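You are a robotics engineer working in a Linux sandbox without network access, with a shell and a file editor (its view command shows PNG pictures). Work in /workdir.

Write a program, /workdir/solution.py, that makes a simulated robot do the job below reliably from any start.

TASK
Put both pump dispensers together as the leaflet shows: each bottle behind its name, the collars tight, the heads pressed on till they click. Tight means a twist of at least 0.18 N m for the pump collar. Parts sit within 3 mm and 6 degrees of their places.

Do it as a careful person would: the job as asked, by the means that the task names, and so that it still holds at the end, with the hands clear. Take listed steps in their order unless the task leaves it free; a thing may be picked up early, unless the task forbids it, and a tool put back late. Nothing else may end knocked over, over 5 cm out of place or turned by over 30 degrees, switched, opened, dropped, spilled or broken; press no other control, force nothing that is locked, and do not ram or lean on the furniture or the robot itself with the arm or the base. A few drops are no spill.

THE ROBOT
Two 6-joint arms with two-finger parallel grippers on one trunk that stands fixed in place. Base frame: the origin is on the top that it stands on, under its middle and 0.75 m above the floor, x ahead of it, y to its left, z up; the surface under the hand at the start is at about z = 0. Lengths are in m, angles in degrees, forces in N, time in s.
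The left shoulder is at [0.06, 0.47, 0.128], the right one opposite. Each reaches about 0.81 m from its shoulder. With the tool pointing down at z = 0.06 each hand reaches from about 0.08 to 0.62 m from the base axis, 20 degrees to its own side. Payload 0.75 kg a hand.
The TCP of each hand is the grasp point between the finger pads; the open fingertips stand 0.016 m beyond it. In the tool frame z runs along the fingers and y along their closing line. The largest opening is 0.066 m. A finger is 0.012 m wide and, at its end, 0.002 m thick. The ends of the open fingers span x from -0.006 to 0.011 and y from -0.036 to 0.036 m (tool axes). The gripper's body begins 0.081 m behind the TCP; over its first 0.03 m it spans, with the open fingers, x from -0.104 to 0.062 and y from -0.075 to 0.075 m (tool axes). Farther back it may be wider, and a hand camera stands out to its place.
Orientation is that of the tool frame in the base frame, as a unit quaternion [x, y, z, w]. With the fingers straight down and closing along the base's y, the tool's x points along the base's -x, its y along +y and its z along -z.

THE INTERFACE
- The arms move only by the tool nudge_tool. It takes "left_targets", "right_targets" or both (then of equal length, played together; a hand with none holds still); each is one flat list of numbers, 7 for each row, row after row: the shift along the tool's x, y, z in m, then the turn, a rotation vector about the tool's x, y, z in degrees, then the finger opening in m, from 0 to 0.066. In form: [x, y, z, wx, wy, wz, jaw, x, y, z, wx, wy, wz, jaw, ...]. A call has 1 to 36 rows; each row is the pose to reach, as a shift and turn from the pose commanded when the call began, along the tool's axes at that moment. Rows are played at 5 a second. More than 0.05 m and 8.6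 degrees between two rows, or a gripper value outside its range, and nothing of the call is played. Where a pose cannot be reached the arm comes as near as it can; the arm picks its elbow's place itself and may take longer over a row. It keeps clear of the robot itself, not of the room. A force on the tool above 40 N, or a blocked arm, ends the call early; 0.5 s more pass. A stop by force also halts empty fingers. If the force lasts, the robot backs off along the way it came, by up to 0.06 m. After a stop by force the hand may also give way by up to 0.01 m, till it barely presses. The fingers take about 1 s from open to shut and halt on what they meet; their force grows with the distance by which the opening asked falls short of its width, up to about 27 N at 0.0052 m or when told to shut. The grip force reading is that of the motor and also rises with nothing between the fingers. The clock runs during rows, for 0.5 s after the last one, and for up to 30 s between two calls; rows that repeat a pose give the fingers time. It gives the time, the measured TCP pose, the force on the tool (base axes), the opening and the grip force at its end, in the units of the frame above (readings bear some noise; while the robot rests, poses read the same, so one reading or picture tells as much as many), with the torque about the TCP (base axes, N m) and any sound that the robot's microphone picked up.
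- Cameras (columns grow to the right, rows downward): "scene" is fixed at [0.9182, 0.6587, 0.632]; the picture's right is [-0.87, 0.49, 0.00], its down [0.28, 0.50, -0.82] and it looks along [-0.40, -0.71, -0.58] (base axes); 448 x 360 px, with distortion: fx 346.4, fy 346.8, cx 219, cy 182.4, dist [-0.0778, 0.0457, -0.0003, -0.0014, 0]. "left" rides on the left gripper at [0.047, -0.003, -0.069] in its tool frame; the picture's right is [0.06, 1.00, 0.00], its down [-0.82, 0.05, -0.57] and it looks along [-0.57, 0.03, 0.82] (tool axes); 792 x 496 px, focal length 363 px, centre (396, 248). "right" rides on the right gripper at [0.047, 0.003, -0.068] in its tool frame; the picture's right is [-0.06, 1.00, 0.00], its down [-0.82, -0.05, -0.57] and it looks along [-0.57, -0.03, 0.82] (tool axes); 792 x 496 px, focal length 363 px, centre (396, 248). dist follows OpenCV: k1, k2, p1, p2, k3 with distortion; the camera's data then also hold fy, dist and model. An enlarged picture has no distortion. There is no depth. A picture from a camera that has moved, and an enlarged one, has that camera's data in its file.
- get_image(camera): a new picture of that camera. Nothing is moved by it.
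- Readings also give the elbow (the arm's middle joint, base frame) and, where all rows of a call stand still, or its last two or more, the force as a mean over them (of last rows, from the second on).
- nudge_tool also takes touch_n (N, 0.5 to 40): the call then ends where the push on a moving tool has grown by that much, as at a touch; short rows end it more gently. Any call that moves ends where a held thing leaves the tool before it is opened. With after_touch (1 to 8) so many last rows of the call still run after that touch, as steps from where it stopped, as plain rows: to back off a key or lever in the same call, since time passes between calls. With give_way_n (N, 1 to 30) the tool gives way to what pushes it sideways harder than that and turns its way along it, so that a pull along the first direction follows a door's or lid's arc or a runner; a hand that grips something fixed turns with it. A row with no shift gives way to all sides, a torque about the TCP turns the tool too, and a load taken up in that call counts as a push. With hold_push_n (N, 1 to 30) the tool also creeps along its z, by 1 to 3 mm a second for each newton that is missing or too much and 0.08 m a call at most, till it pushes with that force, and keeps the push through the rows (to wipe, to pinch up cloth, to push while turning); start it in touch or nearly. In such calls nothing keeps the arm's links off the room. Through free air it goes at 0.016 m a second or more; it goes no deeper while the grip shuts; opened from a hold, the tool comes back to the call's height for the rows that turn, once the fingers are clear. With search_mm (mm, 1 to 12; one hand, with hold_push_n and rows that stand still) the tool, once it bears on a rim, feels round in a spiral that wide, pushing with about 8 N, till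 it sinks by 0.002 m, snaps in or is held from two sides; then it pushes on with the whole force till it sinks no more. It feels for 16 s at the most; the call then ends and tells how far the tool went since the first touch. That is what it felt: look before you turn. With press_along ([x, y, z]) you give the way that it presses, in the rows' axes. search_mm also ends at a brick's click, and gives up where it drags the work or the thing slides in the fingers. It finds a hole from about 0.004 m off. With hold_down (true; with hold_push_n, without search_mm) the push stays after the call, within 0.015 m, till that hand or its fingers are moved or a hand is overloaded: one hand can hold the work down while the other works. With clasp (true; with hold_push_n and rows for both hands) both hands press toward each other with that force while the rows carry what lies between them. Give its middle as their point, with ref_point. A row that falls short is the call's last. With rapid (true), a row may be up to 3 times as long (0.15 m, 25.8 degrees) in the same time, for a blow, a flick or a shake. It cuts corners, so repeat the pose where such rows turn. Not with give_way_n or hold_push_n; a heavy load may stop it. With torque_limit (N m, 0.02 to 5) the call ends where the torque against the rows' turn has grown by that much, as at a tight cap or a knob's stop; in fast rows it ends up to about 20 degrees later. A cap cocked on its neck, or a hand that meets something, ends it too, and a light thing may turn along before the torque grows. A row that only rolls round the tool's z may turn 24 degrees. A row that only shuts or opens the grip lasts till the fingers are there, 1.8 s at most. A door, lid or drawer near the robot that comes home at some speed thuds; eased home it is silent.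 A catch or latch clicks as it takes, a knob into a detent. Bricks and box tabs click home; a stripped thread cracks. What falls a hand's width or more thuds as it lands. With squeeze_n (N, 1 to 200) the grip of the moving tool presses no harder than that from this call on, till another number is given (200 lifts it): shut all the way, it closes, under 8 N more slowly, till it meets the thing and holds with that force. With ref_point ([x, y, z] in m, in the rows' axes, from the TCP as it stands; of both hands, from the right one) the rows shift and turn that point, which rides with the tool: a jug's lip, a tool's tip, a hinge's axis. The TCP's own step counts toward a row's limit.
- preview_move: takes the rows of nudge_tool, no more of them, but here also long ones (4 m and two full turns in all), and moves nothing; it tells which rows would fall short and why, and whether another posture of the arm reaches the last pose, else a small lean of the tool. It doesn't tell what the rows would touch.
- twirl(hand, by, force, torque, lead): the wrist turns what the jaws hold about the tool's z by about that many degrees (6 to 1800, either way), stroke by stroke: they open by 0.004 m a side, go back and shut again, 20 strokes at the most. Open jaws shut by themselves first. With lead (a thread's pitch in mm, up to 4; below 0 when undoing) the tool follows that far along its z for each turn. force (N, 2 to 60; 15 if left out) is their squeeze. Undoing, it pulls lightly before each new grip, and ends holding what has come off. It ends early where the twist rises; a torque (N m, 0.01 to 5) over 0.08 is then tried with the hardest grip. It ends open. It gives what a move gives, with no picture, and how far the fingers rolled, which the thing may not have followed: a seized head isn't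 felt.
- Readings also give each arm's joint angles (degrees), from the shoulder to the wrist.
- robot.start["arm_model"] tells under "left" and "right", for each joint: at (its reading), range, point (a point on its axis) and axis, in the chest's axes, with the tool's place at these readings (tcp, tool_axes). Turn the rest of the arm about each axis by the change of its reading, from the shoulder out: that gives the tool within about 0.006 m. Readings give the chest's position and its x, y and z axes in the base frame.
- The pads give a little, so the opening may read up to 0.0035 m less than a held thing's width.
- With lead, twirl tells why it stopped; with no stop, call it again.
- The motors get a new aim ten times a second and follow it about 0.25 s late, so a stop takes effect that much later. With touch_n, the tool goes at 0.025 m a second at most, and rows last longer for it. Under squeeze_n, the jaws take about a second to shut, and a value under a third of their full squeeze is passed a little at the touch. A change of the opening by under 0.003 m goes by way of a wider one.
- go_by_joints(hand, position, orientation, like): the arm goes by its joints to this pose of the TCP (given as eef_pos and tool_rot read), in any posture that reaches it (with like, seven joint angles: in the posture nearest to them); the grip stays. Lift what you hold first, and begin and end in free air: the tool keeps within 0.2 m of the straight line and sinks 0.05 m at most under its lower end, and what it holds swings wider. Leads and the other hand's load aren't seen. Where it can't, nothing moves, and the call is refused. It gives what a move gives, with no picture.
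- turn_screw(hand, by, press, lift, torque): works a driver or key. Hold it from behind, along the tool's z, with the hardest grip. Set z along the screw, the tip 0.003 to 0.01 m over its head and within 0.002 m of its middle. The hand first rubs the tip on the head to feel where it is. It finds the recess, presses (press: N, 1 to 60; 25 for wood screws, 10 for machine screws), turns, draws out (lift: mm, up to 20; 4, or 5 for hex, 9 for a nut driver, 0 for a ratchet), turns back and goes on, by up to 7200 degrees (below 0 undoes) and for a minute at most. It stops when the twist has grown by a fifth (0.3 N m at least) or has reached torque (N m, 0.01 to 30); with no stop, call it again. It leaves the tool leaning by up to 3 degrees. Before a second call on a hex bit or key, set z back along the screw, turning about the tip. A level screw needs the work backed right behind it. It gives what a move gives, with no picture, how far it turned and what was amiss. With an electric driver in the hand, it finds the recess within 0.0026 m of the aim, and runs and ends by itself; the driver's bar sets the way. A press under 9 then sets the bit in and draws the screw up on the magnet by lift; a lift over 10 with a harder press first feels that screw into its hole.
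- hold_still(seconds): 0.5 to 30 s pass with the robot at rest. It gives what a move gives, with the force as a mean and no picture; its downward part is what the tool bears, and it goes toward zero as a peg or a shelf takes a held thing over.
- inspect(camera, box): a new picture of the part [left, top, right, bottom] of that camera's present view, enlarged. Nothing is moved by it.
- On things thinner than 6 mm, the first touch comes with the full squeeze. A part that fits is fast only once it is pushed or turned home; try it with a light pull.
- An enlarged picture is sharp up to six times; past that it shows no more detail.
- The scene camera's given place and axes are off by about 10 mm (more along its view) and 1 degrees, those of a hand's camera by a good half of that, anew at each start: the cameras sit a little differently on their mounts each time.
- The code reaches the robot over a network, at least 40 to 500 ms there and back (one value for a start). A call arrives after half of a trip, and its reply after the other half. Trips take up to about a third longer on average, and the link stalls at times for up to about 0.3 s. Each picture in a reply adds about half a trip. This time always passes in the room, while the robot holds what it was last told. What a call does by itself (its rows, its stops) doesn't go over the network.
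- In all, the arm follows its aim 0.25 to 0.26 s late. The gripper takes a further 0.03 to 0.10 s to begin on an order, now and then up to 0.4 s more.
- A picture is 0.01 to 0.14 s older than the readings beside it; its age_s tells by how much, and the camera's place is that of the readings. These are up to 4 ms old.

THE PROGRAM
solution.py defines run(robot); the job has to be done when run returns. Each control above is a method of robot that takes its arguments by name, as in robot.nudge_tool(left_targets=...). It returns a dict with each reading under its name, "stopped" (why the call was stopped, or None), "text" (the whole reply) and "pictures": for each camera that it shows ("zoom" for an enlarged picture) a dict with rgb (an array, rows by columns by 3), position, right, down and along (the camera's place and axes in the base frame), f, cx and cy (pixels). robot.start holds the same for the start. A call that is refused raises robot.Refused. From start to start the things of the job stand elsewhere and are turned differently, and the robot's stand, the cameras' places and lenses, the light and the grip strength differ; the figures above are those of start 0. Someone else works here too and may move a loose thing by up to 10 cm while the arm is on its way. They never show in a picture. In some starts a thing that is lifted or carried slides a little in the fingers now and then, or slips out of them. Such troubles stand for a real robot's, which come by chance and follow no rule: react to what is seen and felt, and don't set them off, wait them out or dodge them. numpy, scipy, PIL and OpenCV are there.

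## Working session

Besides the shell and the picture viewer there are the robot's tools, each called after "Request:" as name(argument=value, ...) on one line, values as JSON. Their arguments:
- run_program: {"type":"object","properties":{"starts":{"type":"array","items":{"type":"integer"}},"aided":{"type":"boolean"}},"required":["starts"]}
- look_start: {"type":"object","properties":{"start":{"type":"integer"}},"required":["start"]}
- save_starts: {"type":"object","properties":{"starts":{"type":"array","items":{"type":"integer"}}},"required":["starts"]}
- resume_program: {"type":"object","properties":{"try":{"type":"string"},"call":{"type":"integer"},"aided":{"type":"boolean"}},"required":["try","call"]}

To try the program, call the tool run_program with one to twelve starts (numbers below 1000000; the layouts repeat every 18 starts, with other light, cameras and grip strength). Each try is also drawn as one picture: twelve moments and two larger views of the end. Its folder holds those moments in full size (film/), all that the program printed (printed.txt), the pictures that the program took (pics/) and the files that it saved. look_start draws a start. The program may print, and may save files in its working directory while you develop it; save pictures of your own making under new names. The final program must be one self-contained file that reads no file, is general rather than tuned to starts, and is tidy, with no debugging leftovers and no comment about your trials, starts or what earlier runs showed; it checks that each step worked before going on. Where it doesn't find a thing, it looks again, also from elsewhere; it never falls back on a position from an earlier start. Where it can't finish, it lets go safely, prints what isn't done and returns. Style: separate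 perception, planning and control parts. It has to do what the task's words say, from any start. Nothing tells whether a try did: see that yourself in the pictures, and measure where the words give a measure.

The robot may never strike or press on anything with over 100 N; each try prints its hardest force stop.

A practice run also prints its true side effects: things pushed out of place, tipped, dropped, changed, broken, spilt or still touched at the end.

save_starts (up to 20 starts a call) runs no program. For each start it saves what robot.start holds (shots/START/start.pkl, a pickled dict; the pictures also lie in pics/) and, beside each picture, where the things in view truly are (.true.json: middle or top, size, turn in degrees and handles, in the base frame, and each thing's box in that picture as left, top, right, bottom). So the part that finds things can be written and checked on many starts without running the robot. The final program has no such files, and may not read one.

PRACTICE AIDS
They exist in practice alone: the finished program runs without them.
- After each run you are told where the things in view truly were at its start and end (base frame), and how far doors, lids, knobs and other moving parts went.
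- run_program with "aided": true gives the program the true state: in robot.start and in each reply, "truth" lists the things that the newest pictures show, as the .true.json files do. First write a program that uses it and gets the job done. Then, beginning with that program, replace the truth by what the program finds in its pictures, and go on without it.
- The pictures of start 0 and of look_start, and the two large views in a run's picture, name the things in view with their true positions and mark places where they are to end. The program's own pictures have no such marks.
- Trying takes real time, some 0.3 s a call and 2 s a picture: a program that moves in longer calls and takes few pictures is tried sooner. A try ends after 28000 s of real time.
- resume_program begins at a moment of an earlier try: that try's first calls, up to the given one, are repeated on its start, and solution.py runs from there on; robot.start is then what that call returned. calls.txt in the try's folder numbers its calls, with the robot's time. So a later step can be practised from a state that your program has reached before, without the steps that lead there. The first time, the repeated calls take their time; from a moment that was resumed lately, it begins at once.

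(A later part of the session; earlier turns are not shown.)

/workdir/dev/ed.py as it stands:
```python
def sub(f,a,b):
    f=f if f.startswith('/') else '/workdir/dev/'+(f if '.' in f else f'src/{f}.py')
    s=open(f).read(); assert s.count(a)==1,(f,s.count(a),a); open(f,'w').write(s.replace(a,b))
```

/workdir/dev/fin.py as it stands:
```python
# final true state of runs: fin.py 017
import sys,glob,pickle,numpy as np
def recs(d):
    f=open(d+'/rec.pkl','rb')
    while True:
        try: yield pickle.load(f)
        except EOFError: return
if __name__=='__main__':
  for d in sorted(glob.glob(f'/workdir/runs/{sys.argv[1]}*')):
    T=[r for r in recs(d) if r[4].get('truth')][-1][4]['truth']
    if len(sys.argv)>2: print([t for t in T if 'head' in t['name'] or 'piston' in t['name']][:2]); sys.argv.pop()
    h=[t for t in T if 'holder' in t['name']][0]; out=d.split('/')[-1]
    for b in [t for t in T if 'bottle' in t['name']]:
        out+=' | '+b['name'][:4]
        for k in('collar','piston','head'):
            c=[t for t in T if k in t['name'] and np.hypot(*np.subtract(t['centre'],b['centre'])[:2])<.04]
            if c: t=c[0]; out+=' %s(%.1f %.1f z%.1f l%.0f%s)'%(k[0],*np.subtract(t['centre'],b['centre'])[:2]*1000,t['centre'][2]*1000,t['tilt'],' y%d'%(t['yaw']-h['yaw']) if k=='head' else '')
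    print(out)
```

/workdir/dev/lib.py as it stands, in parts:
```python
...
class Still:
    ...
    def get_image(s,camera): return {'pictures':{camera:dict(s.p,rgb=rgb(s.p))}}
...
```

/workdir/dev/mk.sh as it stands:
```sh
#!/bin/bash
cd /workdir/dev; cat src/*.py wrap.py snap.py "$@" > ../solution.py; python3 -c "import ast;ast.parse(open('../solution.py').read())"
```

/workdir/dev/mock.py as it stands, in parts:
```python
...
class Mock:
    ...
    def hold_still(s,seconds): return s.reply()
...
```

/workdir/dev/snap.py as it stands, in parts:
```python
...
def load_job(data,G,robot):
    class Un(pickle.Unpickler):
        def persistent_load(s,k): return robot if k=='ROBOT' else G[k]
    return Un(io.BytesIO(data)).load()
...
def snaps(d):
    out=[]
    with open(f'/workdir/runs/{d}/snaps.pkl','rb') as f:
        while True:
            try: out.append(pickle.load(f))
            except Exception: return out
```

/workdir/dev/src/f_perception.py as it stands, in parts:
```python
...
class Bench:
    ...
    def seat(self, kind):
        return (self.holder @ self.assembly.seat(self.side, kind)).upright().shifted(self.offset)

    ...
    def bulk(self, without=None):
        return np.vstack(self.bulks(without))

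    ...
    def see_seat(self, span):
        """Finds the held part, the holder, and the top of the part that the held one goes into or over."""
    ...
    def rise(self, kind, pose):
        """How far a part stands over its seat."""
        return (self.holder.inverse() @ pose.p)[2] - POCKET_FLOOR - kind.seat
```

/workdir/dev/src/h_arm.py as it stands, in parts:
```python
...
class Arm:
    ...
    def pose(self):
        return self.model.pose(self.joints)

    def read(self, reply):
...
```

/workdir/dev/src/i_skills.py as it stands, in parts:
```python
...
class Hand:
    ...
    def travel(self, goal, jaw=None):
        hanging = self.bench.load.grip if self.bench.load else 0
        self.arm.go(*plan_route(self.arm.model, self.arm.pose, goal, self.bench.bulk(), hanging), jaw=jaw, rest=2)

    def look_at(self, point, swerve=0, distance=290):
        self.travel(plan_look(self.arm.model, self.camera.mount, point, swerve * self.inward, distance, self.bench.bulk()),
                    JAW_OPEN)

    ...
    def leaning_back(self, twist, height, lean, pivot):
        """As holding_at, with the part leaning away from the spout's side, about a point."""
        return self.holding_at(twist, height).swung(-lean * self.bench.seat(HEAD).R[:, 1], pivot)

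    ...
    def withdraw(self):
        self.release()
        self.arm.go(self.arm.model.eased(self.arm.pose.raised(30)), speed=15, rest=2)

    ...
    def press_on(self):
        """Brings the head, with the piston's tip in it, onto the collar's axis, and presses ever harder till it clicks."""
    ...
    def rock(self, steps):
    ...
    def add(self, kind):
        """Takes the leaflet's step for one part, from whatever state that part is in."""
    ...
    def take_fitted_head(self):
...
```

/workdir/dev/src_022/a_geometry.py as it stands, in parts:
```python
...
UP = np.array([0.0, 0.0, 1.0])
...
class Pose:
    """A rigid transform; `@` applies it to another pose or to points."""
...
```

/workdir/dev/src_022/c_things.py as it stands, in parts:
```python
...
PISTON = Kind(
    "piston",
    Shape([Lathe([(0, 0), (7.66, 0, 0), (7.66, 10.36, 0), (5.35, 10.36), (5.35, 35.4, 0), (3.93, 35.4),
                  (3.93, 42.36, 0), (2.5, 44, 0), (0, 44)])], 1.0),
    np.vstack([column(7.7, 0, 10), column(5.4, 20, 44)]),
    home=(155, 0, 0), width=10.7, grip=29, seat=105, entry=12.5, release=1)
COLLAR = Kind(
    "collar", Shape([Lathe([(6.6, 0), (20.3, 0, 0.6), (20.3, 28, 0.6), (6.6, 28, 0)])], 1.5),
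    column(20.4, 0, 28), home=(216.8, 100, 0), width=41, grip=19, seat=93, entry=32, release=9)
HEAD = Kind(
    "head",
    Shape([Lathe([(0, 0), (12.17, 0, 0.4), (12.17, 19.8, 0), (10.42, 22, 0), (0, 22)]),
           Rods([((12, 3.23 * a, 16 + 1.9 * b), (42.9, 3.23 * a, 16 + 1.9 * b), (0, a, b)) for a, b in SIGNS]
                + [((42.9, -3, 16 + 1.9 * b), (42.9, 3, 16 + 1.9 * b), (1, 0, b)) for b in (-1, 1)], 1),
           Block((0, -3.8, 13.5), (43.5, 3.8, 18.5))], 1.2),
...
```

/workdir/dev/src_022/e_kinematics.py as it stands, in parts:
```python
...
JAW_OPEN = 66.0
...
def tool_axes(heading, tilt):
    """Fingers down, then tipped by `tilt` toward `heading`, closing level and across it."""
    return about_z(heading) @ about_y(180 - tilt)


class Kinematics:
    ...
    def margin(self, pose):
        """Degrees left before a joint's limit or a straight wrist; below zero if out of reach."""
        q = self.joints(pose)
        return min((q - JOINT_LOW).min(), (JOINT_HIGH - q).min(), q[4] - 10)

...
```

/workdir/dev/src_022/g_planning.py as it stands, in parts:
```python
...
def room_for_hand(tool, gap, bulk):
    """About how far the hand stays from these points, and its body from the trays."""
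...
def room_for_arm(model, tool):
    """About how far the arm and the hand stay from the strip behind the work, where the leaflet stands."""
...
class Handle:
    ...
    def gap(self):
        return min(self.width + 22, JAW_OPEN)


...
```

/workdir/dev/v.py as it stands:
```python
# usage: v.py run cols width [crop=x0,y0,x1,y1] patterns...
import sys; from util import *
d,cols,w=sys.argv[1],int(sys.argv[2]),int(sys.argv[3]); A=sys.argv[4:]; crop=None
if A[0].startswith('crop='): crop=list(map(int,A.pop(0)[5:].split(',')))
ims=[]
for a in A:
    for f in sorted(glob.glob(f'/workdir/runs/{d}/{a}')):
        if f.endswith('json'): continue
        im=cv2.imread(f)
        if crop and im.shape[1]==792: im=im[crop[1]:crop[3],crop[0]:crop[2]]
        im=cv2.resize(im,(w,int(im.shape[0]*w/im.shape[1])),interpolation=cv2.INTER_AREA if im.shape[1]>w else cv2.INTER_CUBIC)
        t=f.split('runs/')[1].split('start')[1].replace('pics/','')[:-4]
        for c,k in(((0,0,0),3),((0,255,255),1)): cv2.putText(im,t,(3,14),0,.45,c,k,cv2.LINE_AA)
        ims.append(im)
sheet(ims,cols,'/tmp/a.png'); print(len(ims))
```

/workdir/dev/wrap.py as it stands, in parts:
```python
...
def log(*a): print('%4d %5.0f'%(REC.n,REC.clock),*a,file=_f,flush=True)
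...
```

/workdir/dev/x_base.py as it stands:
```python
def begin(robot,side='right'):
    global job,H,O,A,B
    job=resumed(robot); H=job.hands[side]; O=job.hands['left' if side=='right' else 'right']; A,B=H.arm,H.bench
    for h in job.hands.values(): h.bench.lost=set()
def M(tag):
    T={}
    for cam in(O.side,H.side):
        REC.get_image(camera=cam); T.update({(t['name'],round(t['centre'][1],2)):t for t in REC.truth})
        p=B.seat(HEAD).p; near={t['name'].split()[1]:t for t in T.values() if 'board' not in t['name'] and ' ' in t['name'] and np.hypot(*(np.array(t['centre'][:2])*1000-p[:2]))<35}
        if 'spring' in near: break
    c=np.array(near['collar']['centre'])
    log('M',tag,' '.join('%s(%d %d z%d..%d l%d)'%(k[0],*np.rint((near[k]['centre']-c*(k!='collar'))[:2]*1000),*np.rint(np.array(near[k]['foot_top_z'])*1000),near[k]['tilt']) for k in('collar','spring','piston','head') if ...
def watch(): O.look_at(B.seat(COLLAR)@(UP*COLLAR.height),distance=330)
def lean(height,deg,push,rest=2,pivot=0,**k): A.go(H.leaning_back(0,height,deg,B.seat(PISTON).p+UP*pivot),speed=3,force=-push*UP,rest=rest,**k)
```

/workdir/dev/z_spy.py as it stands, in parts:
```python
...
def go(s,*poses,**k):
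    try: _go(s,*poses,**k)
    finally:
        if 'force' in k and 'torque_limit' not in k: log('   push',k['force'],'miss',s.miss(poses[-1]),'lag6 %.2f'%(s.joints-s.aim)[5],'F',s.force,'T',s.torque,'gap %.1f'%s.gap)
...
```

```bash
cd /workdir/dev; cat > mm.py <<'EOF'
import sys; d=sys.argv[1]; sys.argv=['x']
from fin import recs
Y={}
for n,tag,nm,kw,r in recs('/workdir/runs/'+d):
    Y[n]=' '.join('%s%d'%(t['name'][5],t['yaw']) for t in r.get('truth') or [] if t['name'][5:] in('spring','piston','head') and -.1<t['centre'][1]<-.012)
for l in open('/workdir/runs/'+d+'/log.txt'):
    if ' M ' in l: print(l.split(' F ')[0],'|',Y[int(l.split()[0])-1])
    elif any(k in l for k in('heard','TROUBLE','Error')): print(l.rstrip()[:150])
EOF
python3 mm.py 025_start74
```

```text
 625  1024 M before c(460 -58 z105..133 l0) p(0 0 z116..161 l3) h(16 3 z158..180 l0) | p-80 h103
 631  1032    >> ['heard: snap'] None
 634  1033 M pressed c(460 -58 z105..133 l0) p(0 0 z117..161 l2) h(16 3 z152..174 l0) | p-80 h103
 641  1039 M free c(460 -58 z105..133 l0) p(2 0 z116..162 l8) h(20 3 z146..176 l7) | p-80 h103
 649  1048 M gripped c(460 -58 z105..133 l0) p(1 0 z116..162 l7) h(19 3 z148..175 l5) | p-80 h103
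 654  1054 M back c(459 -59 z106..135 l1) p(0 -1 z120..165 l2) h(14 -10 z155..178 l1) | p-125 h58
 657  1059 M turned c(460 -58 z105..133 l0) p(0 1 z116..161 l1) h(9 14 z152..174 l0) | p-36 h148
 661  1065 M back c(459 -58 z105..134 l1) p(0 0 z120..164 l1) h(13 -9 z155..177 l1) | p-126 h58
 664  1070 M turned c(460 -58 z105..133 l0) p(0 0 z116..161 l1) h(8 13 z152..174 l1) | p-37 h148
 667  1074 M home c(459 -58 z105..134 l1) p(0 0 z119..164 l1) h(15 3 z155..177 l1) | p-82 h103
 673  1077 M set c(461 -58 z105..133 l0) p(-1 1 z117..161 l1) h(15 4 z152..174 l0) | p-82 h103
 677  1081 M free c(461 -58 z105..133 l0) p(0 0 z116..161 l3) h(17 2 z150..175 l3) | p-82 h103
 680  1097 M 15s c(461 -58 z105..133 l0) p(0 0 z116..161 l3) h(17 2 z150..175 l3) | p-82 h103
 690  1106 M gripped c(461 -58 z105..133 l0) p(-1 -1 z118..163 l3) h(16 3 z152..176 l2) | p-82 h103
 695  1112 M back c(459 -59 z106..135 l1) p(1 0 z120..165 l1) h(14 -8 z155..178 l0) | p-126 h59
 698  1117 M turned c(460 -58 z105..133 l0) p(0 -1 z117..161 l1) h(8 12 z152..174 l0) | p-37 h148
 702  1123 M back c(461 -58 z106..134 l0) p(-1 0 z120..164 l1) h(13 -8 z155..177 l1) | p-127 h59
 705  1128 M turned c(461 -58 z105..133 l0) p(0 0 z117..161 l1) h(9 13 z152..174 l0) | p-37 h149
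 708  1132 M home c(460 -58 z105..134 l0) p(0 0 z120..164 l1) h(16 3 z155..177 l0) | p-82 h104
 720  1142 M set c(460 -58 z105..133 l0) p(0 0 z116..161 l1) h(15 3 z152..174 l0) | p-82 h103
 724  1145 M free c(460 -58 z105..133 l0) p(0 0 z116..161 l1) h(16 3 z151..174 l1) | p-82 h103
 727  1161 M 15s c(460 -58 z105..133 l0) p(0 0 z116..161 l1) h(16 3 z151..174 l1) | p-82 h103
 736  1169 M gripped c(461 -58 z105..133 l0) p(0 -1 z117..161 l1) h(15 3 z152..175 l1) | p-82 h103
 741  1175 M back c(460 -59 z106..135 l1) p(0 0 z120..165 l1) h(14 -9 z155..178 l1) | p-127 h59
 744  1181 M turned c(461 -58 z105..133 l0) p(0 0 z116..161 l2) h(8 14 z152..174 l0) | p-38 h149
 748  1187 M back c(460 -59 z106..134 l1) p(1 0 z120..165 l2) h(15 -8 z156..178 l0) | p-127 h59
 751  1192 M turned c(460 -58 z105..133 l0) p(0 0 z116..161 l2) h(8 14 z152..174 l0) | p-38 h149
 754  1195 M home c(461 -58 z105..133 l0) p(0 0 z119..164 l1) h(16 3 z154..177 l0) | p-83 h104
 766  1206 M set c(460 -57 z105..133 l1) p(0 0 z119..163 l1) h(16 4 z154..177 l1) | p-83 h104
 770  1209 M free c(460 -58 z105..133 l0) p(1 1 z116..162 l5) h(17 6 z149..175 l4) | p-84 h102
 773  1225 M 15s c(460 -58 z105..133 l0) p(1 1 z116..162 l5) h(17 6 z149..175 l4) | p-84 h102
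```

```bash
cd /workdir/dev; python3 - <<'EOF'
from ed import sub
sub('x_base.py','''def watch(): O.look_at(B.seat(COLLAR)@(UP*COLLAR.height),distance=330)
''','''def watch():
    p=B.seat(COLLAR).p
    for hd,tilt in((-35,30),(-25,35),(-45,35),(-30,40),(-40,20)):
        ax=tool_axes(hd,tilt); O.travel(Pose(p-ax@(O.camera.mount@(UP*300)),ax),JAW_OPEN); REC.get_image(camera=O.side)
        if any('spring' in t['name'] and abs(t['centre'][1]*1000-p[1])<20 for t in REC.truth): return log('watch',hd,tilt)
''')
EOF
cat > /tmp/t.py <<'EOF'
import sys; sys.path.insert(0,'/workdir/dev')
from lib import *
from snap import *
import lib
data=[s for s in snaps('023_start74') if s[0]==621][-1][3]
job=load_job(data,vars(lib),None); O=job.hands['left']; p=job.hands['right'].bench.seat(COLLAR).p
for hd,tilt in((-35,30),(-25,35),(-45,35),(-30,40),(-40,20),(-55,25),(-55,15),(-120,20),(-130,10)):
    ax=tool_axes(hd,tilt); t=Pose(p-ax@(O.camera.mount@(UP*300)),ax); print(hd,tilt,t.p.round(),round(O.arm.model.margin(t)),round(room_for_arm(O.arm.model,t)),round(room_for_hand(t,66,O.bench.bulk())))
EOF
python3 /tmp/t.py; grep -n "pictures\|pics" lib.py | head
```

```text
-35 30 [292.  50. 195.] 48 -48 96
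-25 35 [269.  23. 177.] 49 -73 110
-45 35 [309.  82. 177.] 32 -47 89
-30 40 [272.  42. 159.] 38 -99 105
-40 20 [317.  52. 228.] 47 -1 99
-55 25 [344.  93. 212.] 52 1 89
-55 15 [356.  75. 243.] 38 38 84
-120 20 [541.  98. 228.] -12 28 91
-130 10 [551.  63. 257.] -12 8 94
24:    def get_image(s,camera): return {'pictures':{camera:dict(s.p,rgb=rgb(s.p))}}
29:        Q={p['n']:p for p in pics(d)}; d=d.split('/')[-1]
```

```bash
cd /workdir/dev; cat > /tmp/t.py <<'EOF'
import sys; sys.path.insert(0,'/workdir/dev')
from fin import recs
import glob,numpy as np
for d in sorted(glob.glob('/workdir/runs/02[45]*'))+['/workdir/runs/023_start74']:
    R=list(recs(d)); seen=set()
    for n,tag,nm,kw,r in R:
        if nm in('inspect','get_image') and (n>600):
            p=list(r['pictures'].values())[0]; s=[t for t in r['truth'] if 'spring' in t['name']]; c=[t for t in r['truth'] if 'collar' in t['name']]
            if not c: continue
            v=(np.array(p['position'])-c[0]['centre'])*1000; key=(nm[:3],kw['camera'][0],round(np.linalg.norm(v),-1),round(np.degrees(np.arctan2(np.hypot(*v[:2]),v[2]))),round(np.degrees(np.arctan2(v[1],v[0]))),len(s))
            if key not in seen and (s or nm=='inspect' or '023' not in d and kw['camera']=='left'): seen.add(key); print(d[-11:],*key)
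EOF
python3 /tmp/t.py; python3 v.py 024_start74 1 800 'pics/*left*' >/dev/null 2>&1; ls ../runs/024_start74/pics | head -5
```

```text
024_start74 get l 350.0 42 127 2
024_start74 get r 130.0 33 -167 2
024_start74 get r 130.0 35 -167 2
024_start74 get r 130.0 36 -168 2
024_start74 get l 350.0 42 128 2
024_start74 get r 150.0 30 -145 2
024_start74 get r 120.0 32 -143 2
024_start74 get l 340.0 42 128 2
024_start74 get l 340.0 42 127 2
025_start74 get l 350.0 42 127 0
025_start74 get l 340.0 42 127 0
025_start74 get l 350.0 42 128 0
025_start74 get l 340.0 42 128 0
023_start74 get l 160.0 51 131 2
023_start74 get r 300.0 91 -64 2
023_start74 get r 300.0 97 -64 2
023_start74 get r 160.0 30 -169 2
023_start74 get r 140.0 32 -168 2
023_start74 get r 130.0 33 -168 2
023_start74 get r 130.0 35 -167 2
023_start74 get r 130.0 36 -169 2
023_start74 get r 160.0 29 -167 2
023_start74 get l 440.0 91 73 2
023_start74 get l 450.0 95 74 2
023_start74 get l 200.0 49 127 2
023_start74 get l 190.0 54 127 2
023_start74 get l 180.0 55 127 2
023_start74 get l 180.0 57 127 2
023_start74 get l 180.0 57 128 2
023_start74 get l 200.0 50 128 2
023_start74 get l 250.0 95 102 2
023_start74 get s 1280.0 49 57 1
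023_start74 get l 250.0 95 109 1
023_start74 get r 190.0 64 -149 1
023_start74 get l 260.0 70 128 1
023_start74 get r 190.0 50 -141 1
023_start74 get r 150.0 34 -149 1
023_start74 get r 120.0 40 -148 1
023_start74 get r 120.0 47 -150 1
023_start74 get l 270.0 58 124 1
023_start74 get r 190.0 44 -141 1
023_start74 get r 140.0 35 -150 1
023_start74 get r 120.0 41 -148 1
023_start74 get r 120.0 50 -151 1
023_start74 get l 280.0 59 124 1
023_start74 get l 200.0 55 128 1
023_start74 get l 190.0 61 128 1
023_start74 get r 150.0 35 -149 1
023_start74 get r 120.0 41 -149 1
023_start74 get r 200.0 45 -142 1
023_start74 get r 120.0 41 -147 1
023_start74 get r 120.0 48 -151 1
023_start74 get r 190.0 49 -142 1
023_start74 get r 150.0 34 -150 1
023_start74 get r 120.0 40 -149 1
023_start74 get r 120.0 49 -151 1
023_start74 get r 190.0 50 -140 1
023_start74 get r 120.0 49 -150 1
023_start74 get r 190.0 49 -140 1
023_start74 get r 120.0 50 -149 1
023_start74 get r 190.0 45 -141 1
023_start74 get r 120.0 49 -145 1
023_start74 get l 270.0 59 124 1
023_start74 get r 190.0 45 -142 1
023_start74 get r 150.0 33 -151 1
023_start74 get r 120.0 48 -150 1
023_start74 get r 190.0 49 -141 1
023_start74 ins s 1250.0 48 62 0
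678_right.json
678_right.png
681_left.json
681_left.png
682_right.json
```

```bash
cd /workdir/dev; cat > bl.py <<'EOF'
import sys; run=sys.argv[1]; sys.argv=['x']
from fin import recs
import glob,numpy as np,collections
np.set_printoptions(precision=1,suppress=True,linewidth=200)
for d in sorted(glob.glob(f'/workdir/runs/{run}*')):
    A=collections.defaultdict(set); Y=collections.defaultdict(list)
    for r in recs(d):
        T=r[4].get('truth') or []
        for b in [t for t in T if 'barrel' in t['name'] and abs(t['centre'][2]-.076)<.0011 and abs(t['centre'][1])<.1 and t['tilt']==0]:
            s='r' if b['centre'][1]<-.005 else 'l'
            for t in T:
                k=t['name'].split()[-1]
                if k in('ball','spring','piston') and np.hypot(*np.subtract(t['centre'],b['centre'])[:2])<.006 and t['centre'][2]<{'ball':.09,'spring':.106,'piston':.1395}[k]:
                    A[s,k].add(tuple(t['centre'])+tuple(b['centre'])); Y[s,k].append(t['yaw'])
    for s in 'rl':
        o=''
        for k in('ball','spring','piston'):
            v=np.array(list(A[s,k]))*1000
            if len(v): o+=' %s n%d %s z%.1f yaw %d..%d'%(k,len(v),(v[:,:2]-v[:,3:5]).mean(0),v[:,2].mean(),Y[s,k][0],Y[s,k][-1])
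        print(d[-2:],s,o)
EOF
python3 bl.py 023
```

```text
66 r  ball n18 [-0.1 -0.1] z85.0 yaw -86..-75 spring n10 [-0.1  0. ] z104.0 yaw -60..-59 piston n15 [ 0.5 -0.1] z139.0 yaw -74..-74
66 l  ball n1 [0. 0.] z85.0 yaw -102..-102 spring n8 [0.  0.4] z104.0 yaw -112..-114 piston n12 [-0.4  0.8] z139.0 yaw -43..-43
67 r  ball n11 [0.2 0.2] z85.0 yaw -72..-76 spring n7 [0.  0.3] z104.0 yaw -59..-50 piston n14 [0.3 0.3] z139.0 yaw -12..-97
67 l  ball n1 [0. 0.] z85.0 yaw -103..-103 spring n8 [0.1 0. ] z104.0 yaw -121..-124 piston n10 [ 0.5 -1.1] z139.0 yaw -101..-97
68 r  ball n1 [1. 0.] z85.0 yaw -65..-65 spring n10 [-0.2  0.2] z104.0 yaw -63..-55 piston n13 [-0.5  0.2] z138.9 yaw -76..-72
68 l  ball n1 [0. 0.] z85.0 yaw -127..-127 spring n8 [0.2 0. ] z104.0 yaw -122..-125 piston n10 [-0.5 -0.8] z139.0 yaw -104..-113
69 r  ball n12 [0.1 0.1] z85.0 yaw -78..-87 spring n9 [0. 0.] z104.0 yaw -71..-74 piston n10 [-0.1 -0.8] z139.0 yaw -73..-78
69 l  ball n1 [1. 0.] z85.0 yaw -77..-77 spring n1 [0. 0.] z104.0 yaw -118..-118 piston n2 [ 0.  -0.5] z139.0 yaw -102..-99
70 r  ball n11 [ 0.2 -0.2] z85.0 yaw -71..-65 spring n7 [ 0.1 -0.1] z104.0 yaw -71..-73 piston n11 [ 0.4 -0.1] z139.0 yaw -11..-8
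70 l  ball n9 [0. 0.] z85.0 yaw -115..-115 spring n3 [0. 0.] z104.0 yaw -118..-118 piston n10 [-0.6 -0.5] z139.0 yaw -101..-98
71 r  ball n1 [-1.  1.] z85.0 yaw -48..-48 spring n5 [0.2 0. ] z104.0 yaw -62..-65 piston n8 [-0.1  0.9] z139.0 yaw -69..-68
71 l  ball n11 [-0.1  0.2] z85.0 yaw -109..-104 spring n1 [0. 0.] z104.0 yaw -119..-119 piston n11 [-0.3  0.3] z139.0 yaw -106..-108
72 r  ball n1 [-1.  0.] z85.0 yaw -71..-71 spring n9 [0.  0.1] z104.0 yaw -57..-54 piston n12 [-0.2  1.2] z139.0 yaw -11..-9
72 l  ball n10 [0. 0.] z85.0 yaw -101..-100 spring n5 [0. 0.] z104.0 yaw -112..-107 piston n8 [-0.5  0.5] z139.0 yaw -39..-31
73 r  ball n10 [-0.1  0.1] z85.0 yaw -68..-66 spring n1 [0. 0.] z104.0 yaw -61..-61 piston n12 [-0.8  0.7] z138.9 yaw -80..-82
73 l  ball n1 [1. 0.] z85.0 yaw -119..-119 spring n7 [-0.1 -0.1] z104.0 yaw -115..-120 piston n13 [-1.1  0. ] z139.0 yaw -168..-173
74 r  ball n12 [-0.1 -0.3] z85.0 yaw -8..-15 spring n7 [0.1 0. ] z104.0 yaw -69..-68 piston n14 [0.4 0. ] z139.0 yaw -74..-73
74 l  ball n12 [0.  0.1] z85.0 yaw -101..-103 spring n9 [ 0.  -0.1] z104.0 yaw -131..-131 piston n18 [-0.4  0.3] z139.0 yaw -107..-109
75 r  ball n11 [0.  0.2] z85.0 yaw -75..-71 spring n7 [0.  0.3] z104.0 yaw -65..-67 piston n10 [0.  0.7] z139.0 yaw -76..-76
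75 l  ball n1 [0. 0.] z85.0 yaw -118..-118 spring n11 [-0.1 -0.3] z104.0 yaw -121..-116 piston n11 [-1.2 -0.7] z139.0 yaw -174..-174
76 r  ball n13 [0.2 0.4] z85.0 yaw -70..-72 spring n7 [0. 0.] z104.0 yaw -69..-72 piston n16 [-0.7  0.4] z139.0 yaw -74..-74
76 l  ball n1 [1. 0.] z85.0 yaw -112..-112 spring n9 [-0.1  0. ] z104.0 yaw -118..-111 piston n12 [-0.6  0.2] z138.9 yaw -171..-171
77 r  ball n11 [-0.1 -0.1] z85.0 yaw -66..-68 spring n10 [ 0.  -0.1] z104.0 yaw -63..-64 piston n12 [0.8 0. ] z139.0 yaw -67..-73
77 l  ball n1 [ 0. -1.] z85.0 yaw -67..-67 spring n5 [-0.2 -0.2] z104.0 yaw -122..-121 piston n9 [ 0.2 -0.3] z139.0 yaw -106..-88
```

```bash
cd /workdir/dev; python3 - <<'EOF'
s=open('x_base.py').read()
i=s.index('def watch'); j=s.index('def lean')
s=s[:i]+'def watch(): O.look_at(B.seat(COLLAR)@(UP*COLLAR.height),distance=330)\n'+s[j:]
s=s.replace("for cam in(O.side,H.side):","for cam in('scene',):")
open('x_base.py','w').write(s)
EOF
cat > x_a.py <<'EOF'
def main(robot):
    begin(robot); M('before')
    H.press_on(); M('pressed')
    for k,deg in enumerate((3,-3,3,-3,3,0)):
        if k: H.take_fitted_head()
        B.see_seat(3); h=B.rise(HEAD,A.pose@B.held); foot=B.seat(PISTON).p
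        A.go(*[H.leaning_back(t,h-1,deg,foot) for t in np.r_[0:45:5,45:-45:-5,-45:1:5]],force=-3*UP); M('turned %d'%deg)
        lean(h,deg/2,1)
        H.rock(((1,deg/2,0,0),)); M('set'); H.withdraw(); REC.hold_still(seconds=3); M('free')
EOF
./mk.sh z_spy.py res74.py x_base.py x_a.py
```

```text
(no output)
```

Request:
resume_program(try="023_start74", call=621, aided=true)

```text
start 74: the program ran to its end; ended at 1210 s after 127 calls; force stops 0; side effects: none; picture: runs/026_start74/film.png
truly, at the start (base frame, m): dispenser holder middle [0.558, -0.02, 0.019], turned 123.0 degrees; soap bottle middle [0.452, -0.347, 0.06], turned 100.0 degrees; neck seal middle [0.425, -0.25, 0.013], turned -80.0 degrees; pump barrel middle [0.536, -0.332, 0.062], turned -80.0 degrees; valve ball middle [0.494, -0.238, 0.027], turned -80.0 degrees; pump spring middle [0.568, -0.225, 0.021], turned -80.0 degrees; pump piston middle [0.605, -0.32, 0.03], turned -80.0 degrees; hand rub bottle middle [0.442, 0.315, 0.06], turned 93.0 degrees; neck seal middle [0.438, 0.215, 0.013], turned -87.0 degrees; pump barrel middle [0.527, 0.32, 0.062], turned -87.0 degrees; pump spring middle [0.583, 0.223, 0.021], turned -87.0 degrees; pump piston middle [0.597, 0.324, 0.03], turned -87.0 degrees; pump collar middle [0.649, -0.211, 0.022], turned -80.0 degrees; pump head middle [0.678, -0.307, 0.019], turned 100.0 degrees; pump collar middle [0.665, 0.228, 0.022], turned -87.0 degrees; pump head middle [0.671, 0.328, 0.019], turned 93.0 degrees
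truly, at the end (base frame, m): dispenser holder middle [0.45, -0.013, 0.019], turned 103.0 degrees; soap bottle middle [0.46, -0.058, 0.064], turned 103.0 degrees; pump piston middle [0.46, -0.058, 0.139], turned -82.0 degrees; hand rub bottle middle [0.439, 0.032, 0.064], turned 103.0 degrees; pump piston middle [0.439, 0.032, 0.139], turned -110.0 degrees; pump collar middle [0.46, -0.058, 0.119], turned -71.0 degrees; pump head middle [0.476, -0.054, 0.163], turned 103.0 degrees; pump collar middle [0.439, 0.032, 0.119], turned -130.0 degrees; pump head middle [0.671, 0.328, 0.019], turned 93.0 degrees; hand rub pump board middle [0.55, 0.271, 0.042], turned 93.0 degrees; dispenser leaflet middle [0.199, -0.015, 0.133], turned 93.0 degrees; checked towel middle [0.346, 0.5, 0.023], its own corners [[0.341, 0.494, 0.001], [0.275, 0.428, 0.006], [0.381, 0.494, 0.03], [0.477, 0.477, 0.001]], 20% lying open; soap pump board middle [0.547, -0.28, 0.042], turned 100.0 degrees
```

```bash
cd /workdir/dev; python3 mm.py 026_start74; grep push ../runs/026*/log.txt | grep -e "-3\.\]" | cut -c1-150
```

```text
 623  1021 M before c(460 -58 z105..133 l0) p(0 0 z116..161 l2) h(16 4 z158..180 l0) | p-80 h103
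 625  1024    >> ['heard: snap'] None
 627  1025 M pressed c(460 -57 z105..133 l0) p(-1 -1 z116..161 l2) h(16 3 z152..174 l0) | p-80 h103
 631  1035 M turned 3 c(460 -58 z105..133 l0) p(-1 0 z117..161 l2) h(13 3 z151..176 l3) | p-81 h103
 636  1039 M set c(460 -58 z105..133 l0) p(-1 0 z117..161 l1) h(14 3 z152..175 l1) | p-81 h103
 640  1046 M free c(460 -58 z105..133 l0) p(1 -1 z116..162 l8) h(20 2 z147..175 l6) | p-81 h103
 651  1067 M turned -3 c(460 -58 z105..133 l0) p(0 0 z116..161 l4) h(17 4 z149..174 l3) | p-81 h103
 656  1070 M set c(460 -58 z105..133 l0) p(0 0 z116..161 l3) h(17 4 z151..174 l1) | p-80 h103
 660  1078 M free c(460 -58 z105..133 l0) p(0 0 z116..161 l4) h(17 4 z150..175 l2) | p-80 h103
 671  1097 M turned 3 c(460 -58 z105..133 l0) p(-2 -1 z116..161 l2) h(13 2 z151..176 l3) | p-81 h103
 681  1107 M set c(460 -58 z105..133 l0) p(-1 0 z117..161 l0) h(14 4 z152..175 l2) | p-81 h103
 685  1114 M free c(460 -58 z105..133 l0) p(0 0 z116..161 l3) h(17 3 z150..175 l2) | p-82 h102
 694  1131 M turned -3 c(460 -57 z105..133 l0) p(1 0 z116..161 l4) h(18 4 z150..174 l3) | p-81 h103
 699  1134 M set c(460 -57 z105..133 l0) p(0 0 z116..161 l3) h(17 4 z151..174 l2) | p-81 h103
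 703  1142 M free c(460 -57 z105..133 l0) p(2 0 z116..161 l7) h(20 4 z147..175 l6) | p-81 h103
 712  1159 M turned 3 c(460 -58 z105..133 l0) p(-1 0 z117..161 l2) h(13 3 z152..176 l3) | p-82 h103
 719  1166 M set c(460 -57 z105..133 l0) p(-1 0 z117..161 l1) h(15 4 z152..175 l1) | p-81 h104
 723  1173 M free c(460 -58 z105..133 l0) p(1 0 z116..161 l4) h(18 3 z149..175 l4) | p-82 h102
 734  1192 M turned 0 c(460 -58 z105..133 l0) p(-1 0 z116..161 l1) h(15 4 z151..174 l0) | p-82 h103
 745  1203 M set c(460 -58 z105..133 l0) p(-1 1 z117..161 l1) h(15 4 z152..175 l0) | p-82 h103
 749  1210 M free c(460 -58 z105..133 l0) p(0 0 z116..161 l2) h(16 4 z151..174 l1) | p-82 h103
 630  1035    push [-0. -0. -3.] miss [ 0.15  1.19 -0.96 -0.06 -0.24 -0.02] lag6 0.08 F [7.3 9.7 4.4] T [-0.11  0.04 -0.11] gap 23.2
 650  1067    push [-0. -0. -3.] miss [ 0.31  0.29 -0.67  0.12 -0.03  0.43] lag6 0.89 F [8.9 9.8 4.4] T [-0.05  0.04 -0.09] gap 23.5
 670  1097    push [-0. -0. -3.] miss [-0.37  1.06 -1.29 -0.04 -0.1   0.18] lag6 0.42 F [8.2 9.  5.1] T [-0.09  0.04 -0.08] gap 23.5
 693  1131    push [-0. -0. -3.] miss [-0.08  0.88 -0.43 -0.07  0.17  0.02] lag6 0.37 F [8.6 9.3 5.6] T [-0.1   0.06 -0.07] gap 23.5
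 711  1159    push [-0. -0. -3.] miss [-0.82  0.64  0.09  0.24 -0.14  0.12] lag6 0.36 F [6.  7.6 3. ] T [-0.06  0.07 -0.11] gap 23.5
 733  1192    push [-0. -0. -3.] miss [-0.03  0.09  0.41  0.19 -0.09  0.09] lag6 0.40 F [4.7 4.7 1.4] T [ 0.09 -0.08 -0.07] gap 23.5
```

```bash
cd /workdir/dev; cat > bo.py <<'EOF'
import sys; run=sys.argv[1]; sys.argv=['x']
from fin import recs
import glob,numpy as np,collections
np.set_printoptions(precision=1,suppress=True,linewidth=200)
for d in sorted(glob.glob(f'/workdir/runs/{run}*')):
    A=collections.defaultdict(set); gap={'left':1,'right':1}
    for r in recs(d):
        for s in gap: gap[s]=r[4].get(s+'_finger_gap',gap[s])
        T=r[4].get('truth') or []; h=[t for t in T if 'holder' in t['name']]
        if not h: continue
        a=np.radians(h[0]['yaw']-90); R=np.array([[np.cos(a),np.sin(a)],[-np.sin(a),np.cos(a)]])
        for b in [t for t in T if 'bottle' in t['name'] and .0635<t['centre'][2]<.0645 and t['tilt']==0]:
            s='r' if 'soap' in b['name'] else 'l'
            near={t['name'].split()[-1]:t for t in T if np.hypot(*np.subtract(t['centre'],b['centre'])[:2])<.025}
            cz=near['collar']['centre'][2] if 'collar' in near else 1
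            phase='pre' if cz>.135 else 'turn' if cz>.1195 else 'tight'
            def add(key,k,ref=b): A[s,key].add(tuple(near[k]['centre'])+tuple(ref['centre'])+tuple(R@np.subtract(near[k]['centre'],ref['centre'])[:2]*1000)+(near[k]['tilt'],))
            if 'barrel' in near and near['barrel']['centre'][2]<.077: add('b'+phase,'barrel')
            if 'head' in near and near['head']['centre'][2]<.1615 and 'piston' in near and 'collar' in near and gap['right' if s=='r' else 'left']>.03: add('tip','piston',near['collar'])
    for s in 'rl':
        o=''
        for k in('bpre','bturn','btight','tip'):
            v=np.array(list(A[s,k]))
            if len(v): o+=' %s n%d %s'%(k,len(v),v[:,6:8+(k=='tip')].mean(0))
        if 'tip' in o or len(run)>3: print(d[-2:],s,o)
EOF
python3 bo.py 023; python3 bo.py 022
```

```text
66 r  bpre n3 [0.6 0.4] bturn n6 [-0.5  0.6] btight n7 [-0.2  0.7] tip n3 [1.5 0.8 6.3]
66 l  bpre n3 [1.6 0.4] bturn n3 [0. 0.] btight n3 [0. 0.] tip n1 [1.2 0.8 6. ]
67 l  bpre n3 [1.  0.2] bturn n5 [-0.1  1. ] btight n6 [-0.6  0.8] tip n1 [ 1.9 -1.2  7. ]
70 r  bpre n2 [ 2.  -0.5] bturn n4 [-0.   0.2] btight n2 [0. 0.] tip n1 [2. 0. 7.]
71 r  bpre n3 [ 1.  -0.1] bturn n3 [-0.4 -0.6] btight n1 [0. 0.] tip n1 [ 1. -0.  6.]
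72 r  bpre n3 [1.3 0. ] bturn n3 [ 0.  -1.3] btight n6 [ 0.  -1.2] tip n1 [2. 0. 7.]
74 r  bpre n3 [0. 0.] bturn n8 [-0.8 -0.2] btight n4 [-0.9 -0.3] tip n4 [ 2.  -0.2  8.2]
75 r  bpre n3 [0.7 0.3] bturn n2 [-0.1 -1. ] btight n5 [-0.5 -1. ] tip n1 [ 2.  -0.2  7. ]
77 r  bpre n3 [1.4 0.6] bturn n4 [-0.5  0. ] btight n3 [-0.3  0. ] tip n5 [ 1.7 -0.1  7. ]
77 l  bpre n2 [2.  0.4] bturn n2 [0.  0.5] btight n3 [0.5 0.3] tip n1 [1.3 0.5 5. ]
55 r  bpre n3 [0. 0.] bturn n6 [-0.5  0.3] btight n5 [-0.6  0.2] tip n1 [ 0.8 -1.2  8. ]
56 r  bpre n1 [0. 0.] bturn n3 [-0.3  0.1] btight n2 [-0.1 -0.5] tip n9 [1.6 0.5 7.8]
59 r  bpre n3 [-0.7 -0.6] bturn n2 [-0.5  0.1] btight n6 [-0.5  0.1] tip n2 [1.4 1.1 7. ]
65 r  bpre n4 [-0.5 -0.5] bturn n3 [ 0.  -0.3] btight n1 [0. 0.] tip n8 [1.6 0.1 5.4]
```

```bash
cd /workdir/dev; cat > bo2.py <<'EOF'
import sys; run=sys.argv[1]; sys.argv=['x']
from fin import recs
import glob,re,numpy as np,collections
for d in sorted(glob.glob(f'/workdir/runs/{run}*')):
    A=collections.defaultdict(list); LV={m[2][0]:int(m[1]) for m in re.finditer(r'(\d+) +\d+ LEVER (\w+) 1',open(d+'/log.txt').read())}
    for r in recs(d):
        T=r[4].get('truth') or []
        for b in [t for t in T if 'bottle' in t['name'] and .0635<t['centre'][2]<.0645 and t['tilt']==0]:
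            s='r' if 'soap' in b['name'] else 'l'
            if r[3].get('camera','x')[0]!=s: continue
            near={t['name'].split()[-1]:t for t in T if np.hypot(*np.subtract(t['centre'],b['centre'])[:2])<.025}
            if 'collar' in near and 'barrel' in near and 'head' not in near:
                if r[0]>LV.get(s,9999): A[s].append('LEV'); LV.pop(s)
                v=np.rint(np.subtract(near['barrel']['centre'],b['centre'])[:2]*1000)
                A[s].append('%d,%d'%tuple(v)+'^'*(near['collar']['centre'][2]>.135))
    for s in 'rl': print(d[-2:],s,*A[s])
EOF
python3 bo2.py 023
```

```text
66 r 0,0^ 0,0^ 0,0^ -1,1 -1,1 0,1 -1,0 -1,1 0,0 0,0 -1,0 LEV 0,1 0,1 -1,0 -1,0 -1,0 0,1 0,1 0,1 0,1
66 l 1,0^ 1,0^ 1,0^ 0,0 0,0 0,0 0,0 0,0 0,0 0,0 0,0 0,0 0,0 0,0 0,0 0,0 0,0
67 r 0,1^ 0,1^ 0,1^ 0,0 0,0 0,0 0,-1 0,-1 1,0 0,-1 0,0 0,-1 0,-1 0,0 LEV 1,-1 1,-1 0,-1 0,-1 0,-1 0,-1 0,-1 1,-1 0,-1 0,0 0,0 0,0
67 l 1,1^ 1,1^ 1,1^ 0,1 0,1 0,1 0,1 0,1 0,1 0,1 -1,1 0,1 0,1 0,1 -1,1 -1,1 -1,1
68 r 0,0^ 0,0^ 0,0^ 2,0 2,0 1,-1 1,0 1,0 1,0 1,-1 1,0 1,-1 1,0 1,0 1,-1 1,-1 1,-1 1,-1 1,-1 1,-1
68 l 0,0^ 0,0^ 0,0^ 0,1 0,1 1,1 1,1 1,0 1,1 LEV 1,1 1,1 0,1 1,0 1,0 1,1 1,0 1,0 1,0
69 r 0,0^ 0,0^ 0,0^ 0,1 0,1 0,1 0,1 0,1 0,1 0,1 0,1 0,1 LEV 0,1 0,1 1,1 1,1 1,1 1,1 1,1 1,1 1,1 1,1 1,1 1,1 1,1 1,1 1,1
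69 l
70 r 2,-1^ 2,-1^ 2,-1^ 0,0 0,0 0,0 0,1 0,0 0,0 0,0 0,0 0,0 0,0 0,1 0,0 0,0 0,0 0,0 0,0
70 l 1,0^ 1,0^ 1,0^ 1,0 1,0 1,0 1,0 1,0 1,0 1,0 LEV 1,0 1,0 1,0 1,0 1,0 1,-1 1,0 1,0 1,0 1,0 1,0 1,0 1,0 1,-1 1,-1
71 r 0,-1^ 0,-1^ 0,-1^ -1,-1 -1,-1 0,0 0,0 0,0 0,0 0,0 0,0 0,0 0,-1 0,0 0,0 0,0 0,0 0,0 0,0 0,0 0,0
71 l 1,-1^ 1,-1^ 1,-1^ 1,-1 1,-1 1,-1 1,0 1,0 1,0 LEV 1,0 1,0 1,0 1,0 1,0 1,0 1,-1 1,-1 1,-1
72 r 1,0^ 1,0^ 1,0^ -1,-2 -1,-2 0,-1 0,-1 0,-1 0,-1 0,-1 LEV 1,-1 1,-1 0,-1 1,-1 0,-1 0,-1 0,-1 0,-1 0,-2 0,-2 0,-2
72 l 2,-1^ 2,-1^ 2,-1^ 1,-1 1,-1 1,0 1,0 1,0 1,-1 1,0 1,0 1,0 1,0 1,0 1,0 1,0 1,0 1,0 1,0 1,0
73 r 1,0^ 1,0^ 1,0^ 0,-1 0,-1 0,-1 0,-1 1,0 0,0 0,0 0,0 0,0 0,0 0,0 0,0 0,-1 1,-1 1,-1 1,-1
73 l 1,0^ 1,0^ 1,0^ 1,0 1,0 1,0 1,0 1,0 1,0 LEV 1,0 1,0 2,0 1,0 1,0 1,0 1,0 1,0 1,0
74 r -1,0^ -1,0^ -1,0^ -1,-1 -1,-1 -1,0 -1,0 0,0 -1,0 -1,-1 -1,0 LEV -1,0 -1,0 0,0 0,-1 -1,0 0,-1 -1,0 0,0 0,0 0,0
74 l 1,1^ 1,1^ 1,1^ 1,0 1,0 0,0 1,0 1,0 1,0 1,-1 1,-1 1,-1 1,-1 1,-1 1,-1 1,0 1,0 1,0 1,0 1,0 1,0 1,0 1,-1 1,-1 1,-1
75 r 0,0^ 0,0^ 0,0^ 0,-1 0,-1 0,-1 0,-1 0,-1 0,-1 0,-1 0,-1 0,-1 0,-1 0,-1 0,-1 0,-1 0,-1 0,-1 0,-1 -1,-1 0,-1 0,-1 0,-1
75 l 1,0^ 1,0^ 1,0^ 1,0 1,0 1,0 1,1 1,0 2,0 LEV 1,0 1,0 2,0 1,1 2,1 1,0 1,1 1,1 1,1 1,1 1,1 1,1
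76 r 1,-2^ 1,-2^ 1,-2^ 1,-1 1,-1 0,-2 1,-2 1,-2 0,-1 LEV 1,-1 1,-1 0,0 0,0 1,-1 1,-1 1,-1 1,-1 1,-1 1,-1 1,-1
76 l 2,-1^ 2,-1^ 2,-1^ 1,0 1,0 1,0 1,0 1,-1 1,-1 1,0 2,0 0,-1 0,0 1,-1 1,-1 1,-1 1,-1
77 r 1,1^ 1,1^ 1,1^ -1,0 -1,0 -1,0 -1,0 -1,0 -1,0 LEV 0,0 0,0 -1,0 0,0 -1,0 0,0 -1,0 -1,0 0,0 0,0 0,0 0,0
77 l 2,0^ 2,0^ 2,0^ 0,1 0,1 0,0 0,0 0,0 0,0 0,0 0,0 0,0 0,0 1,0 0,0 0,0 0,0
```

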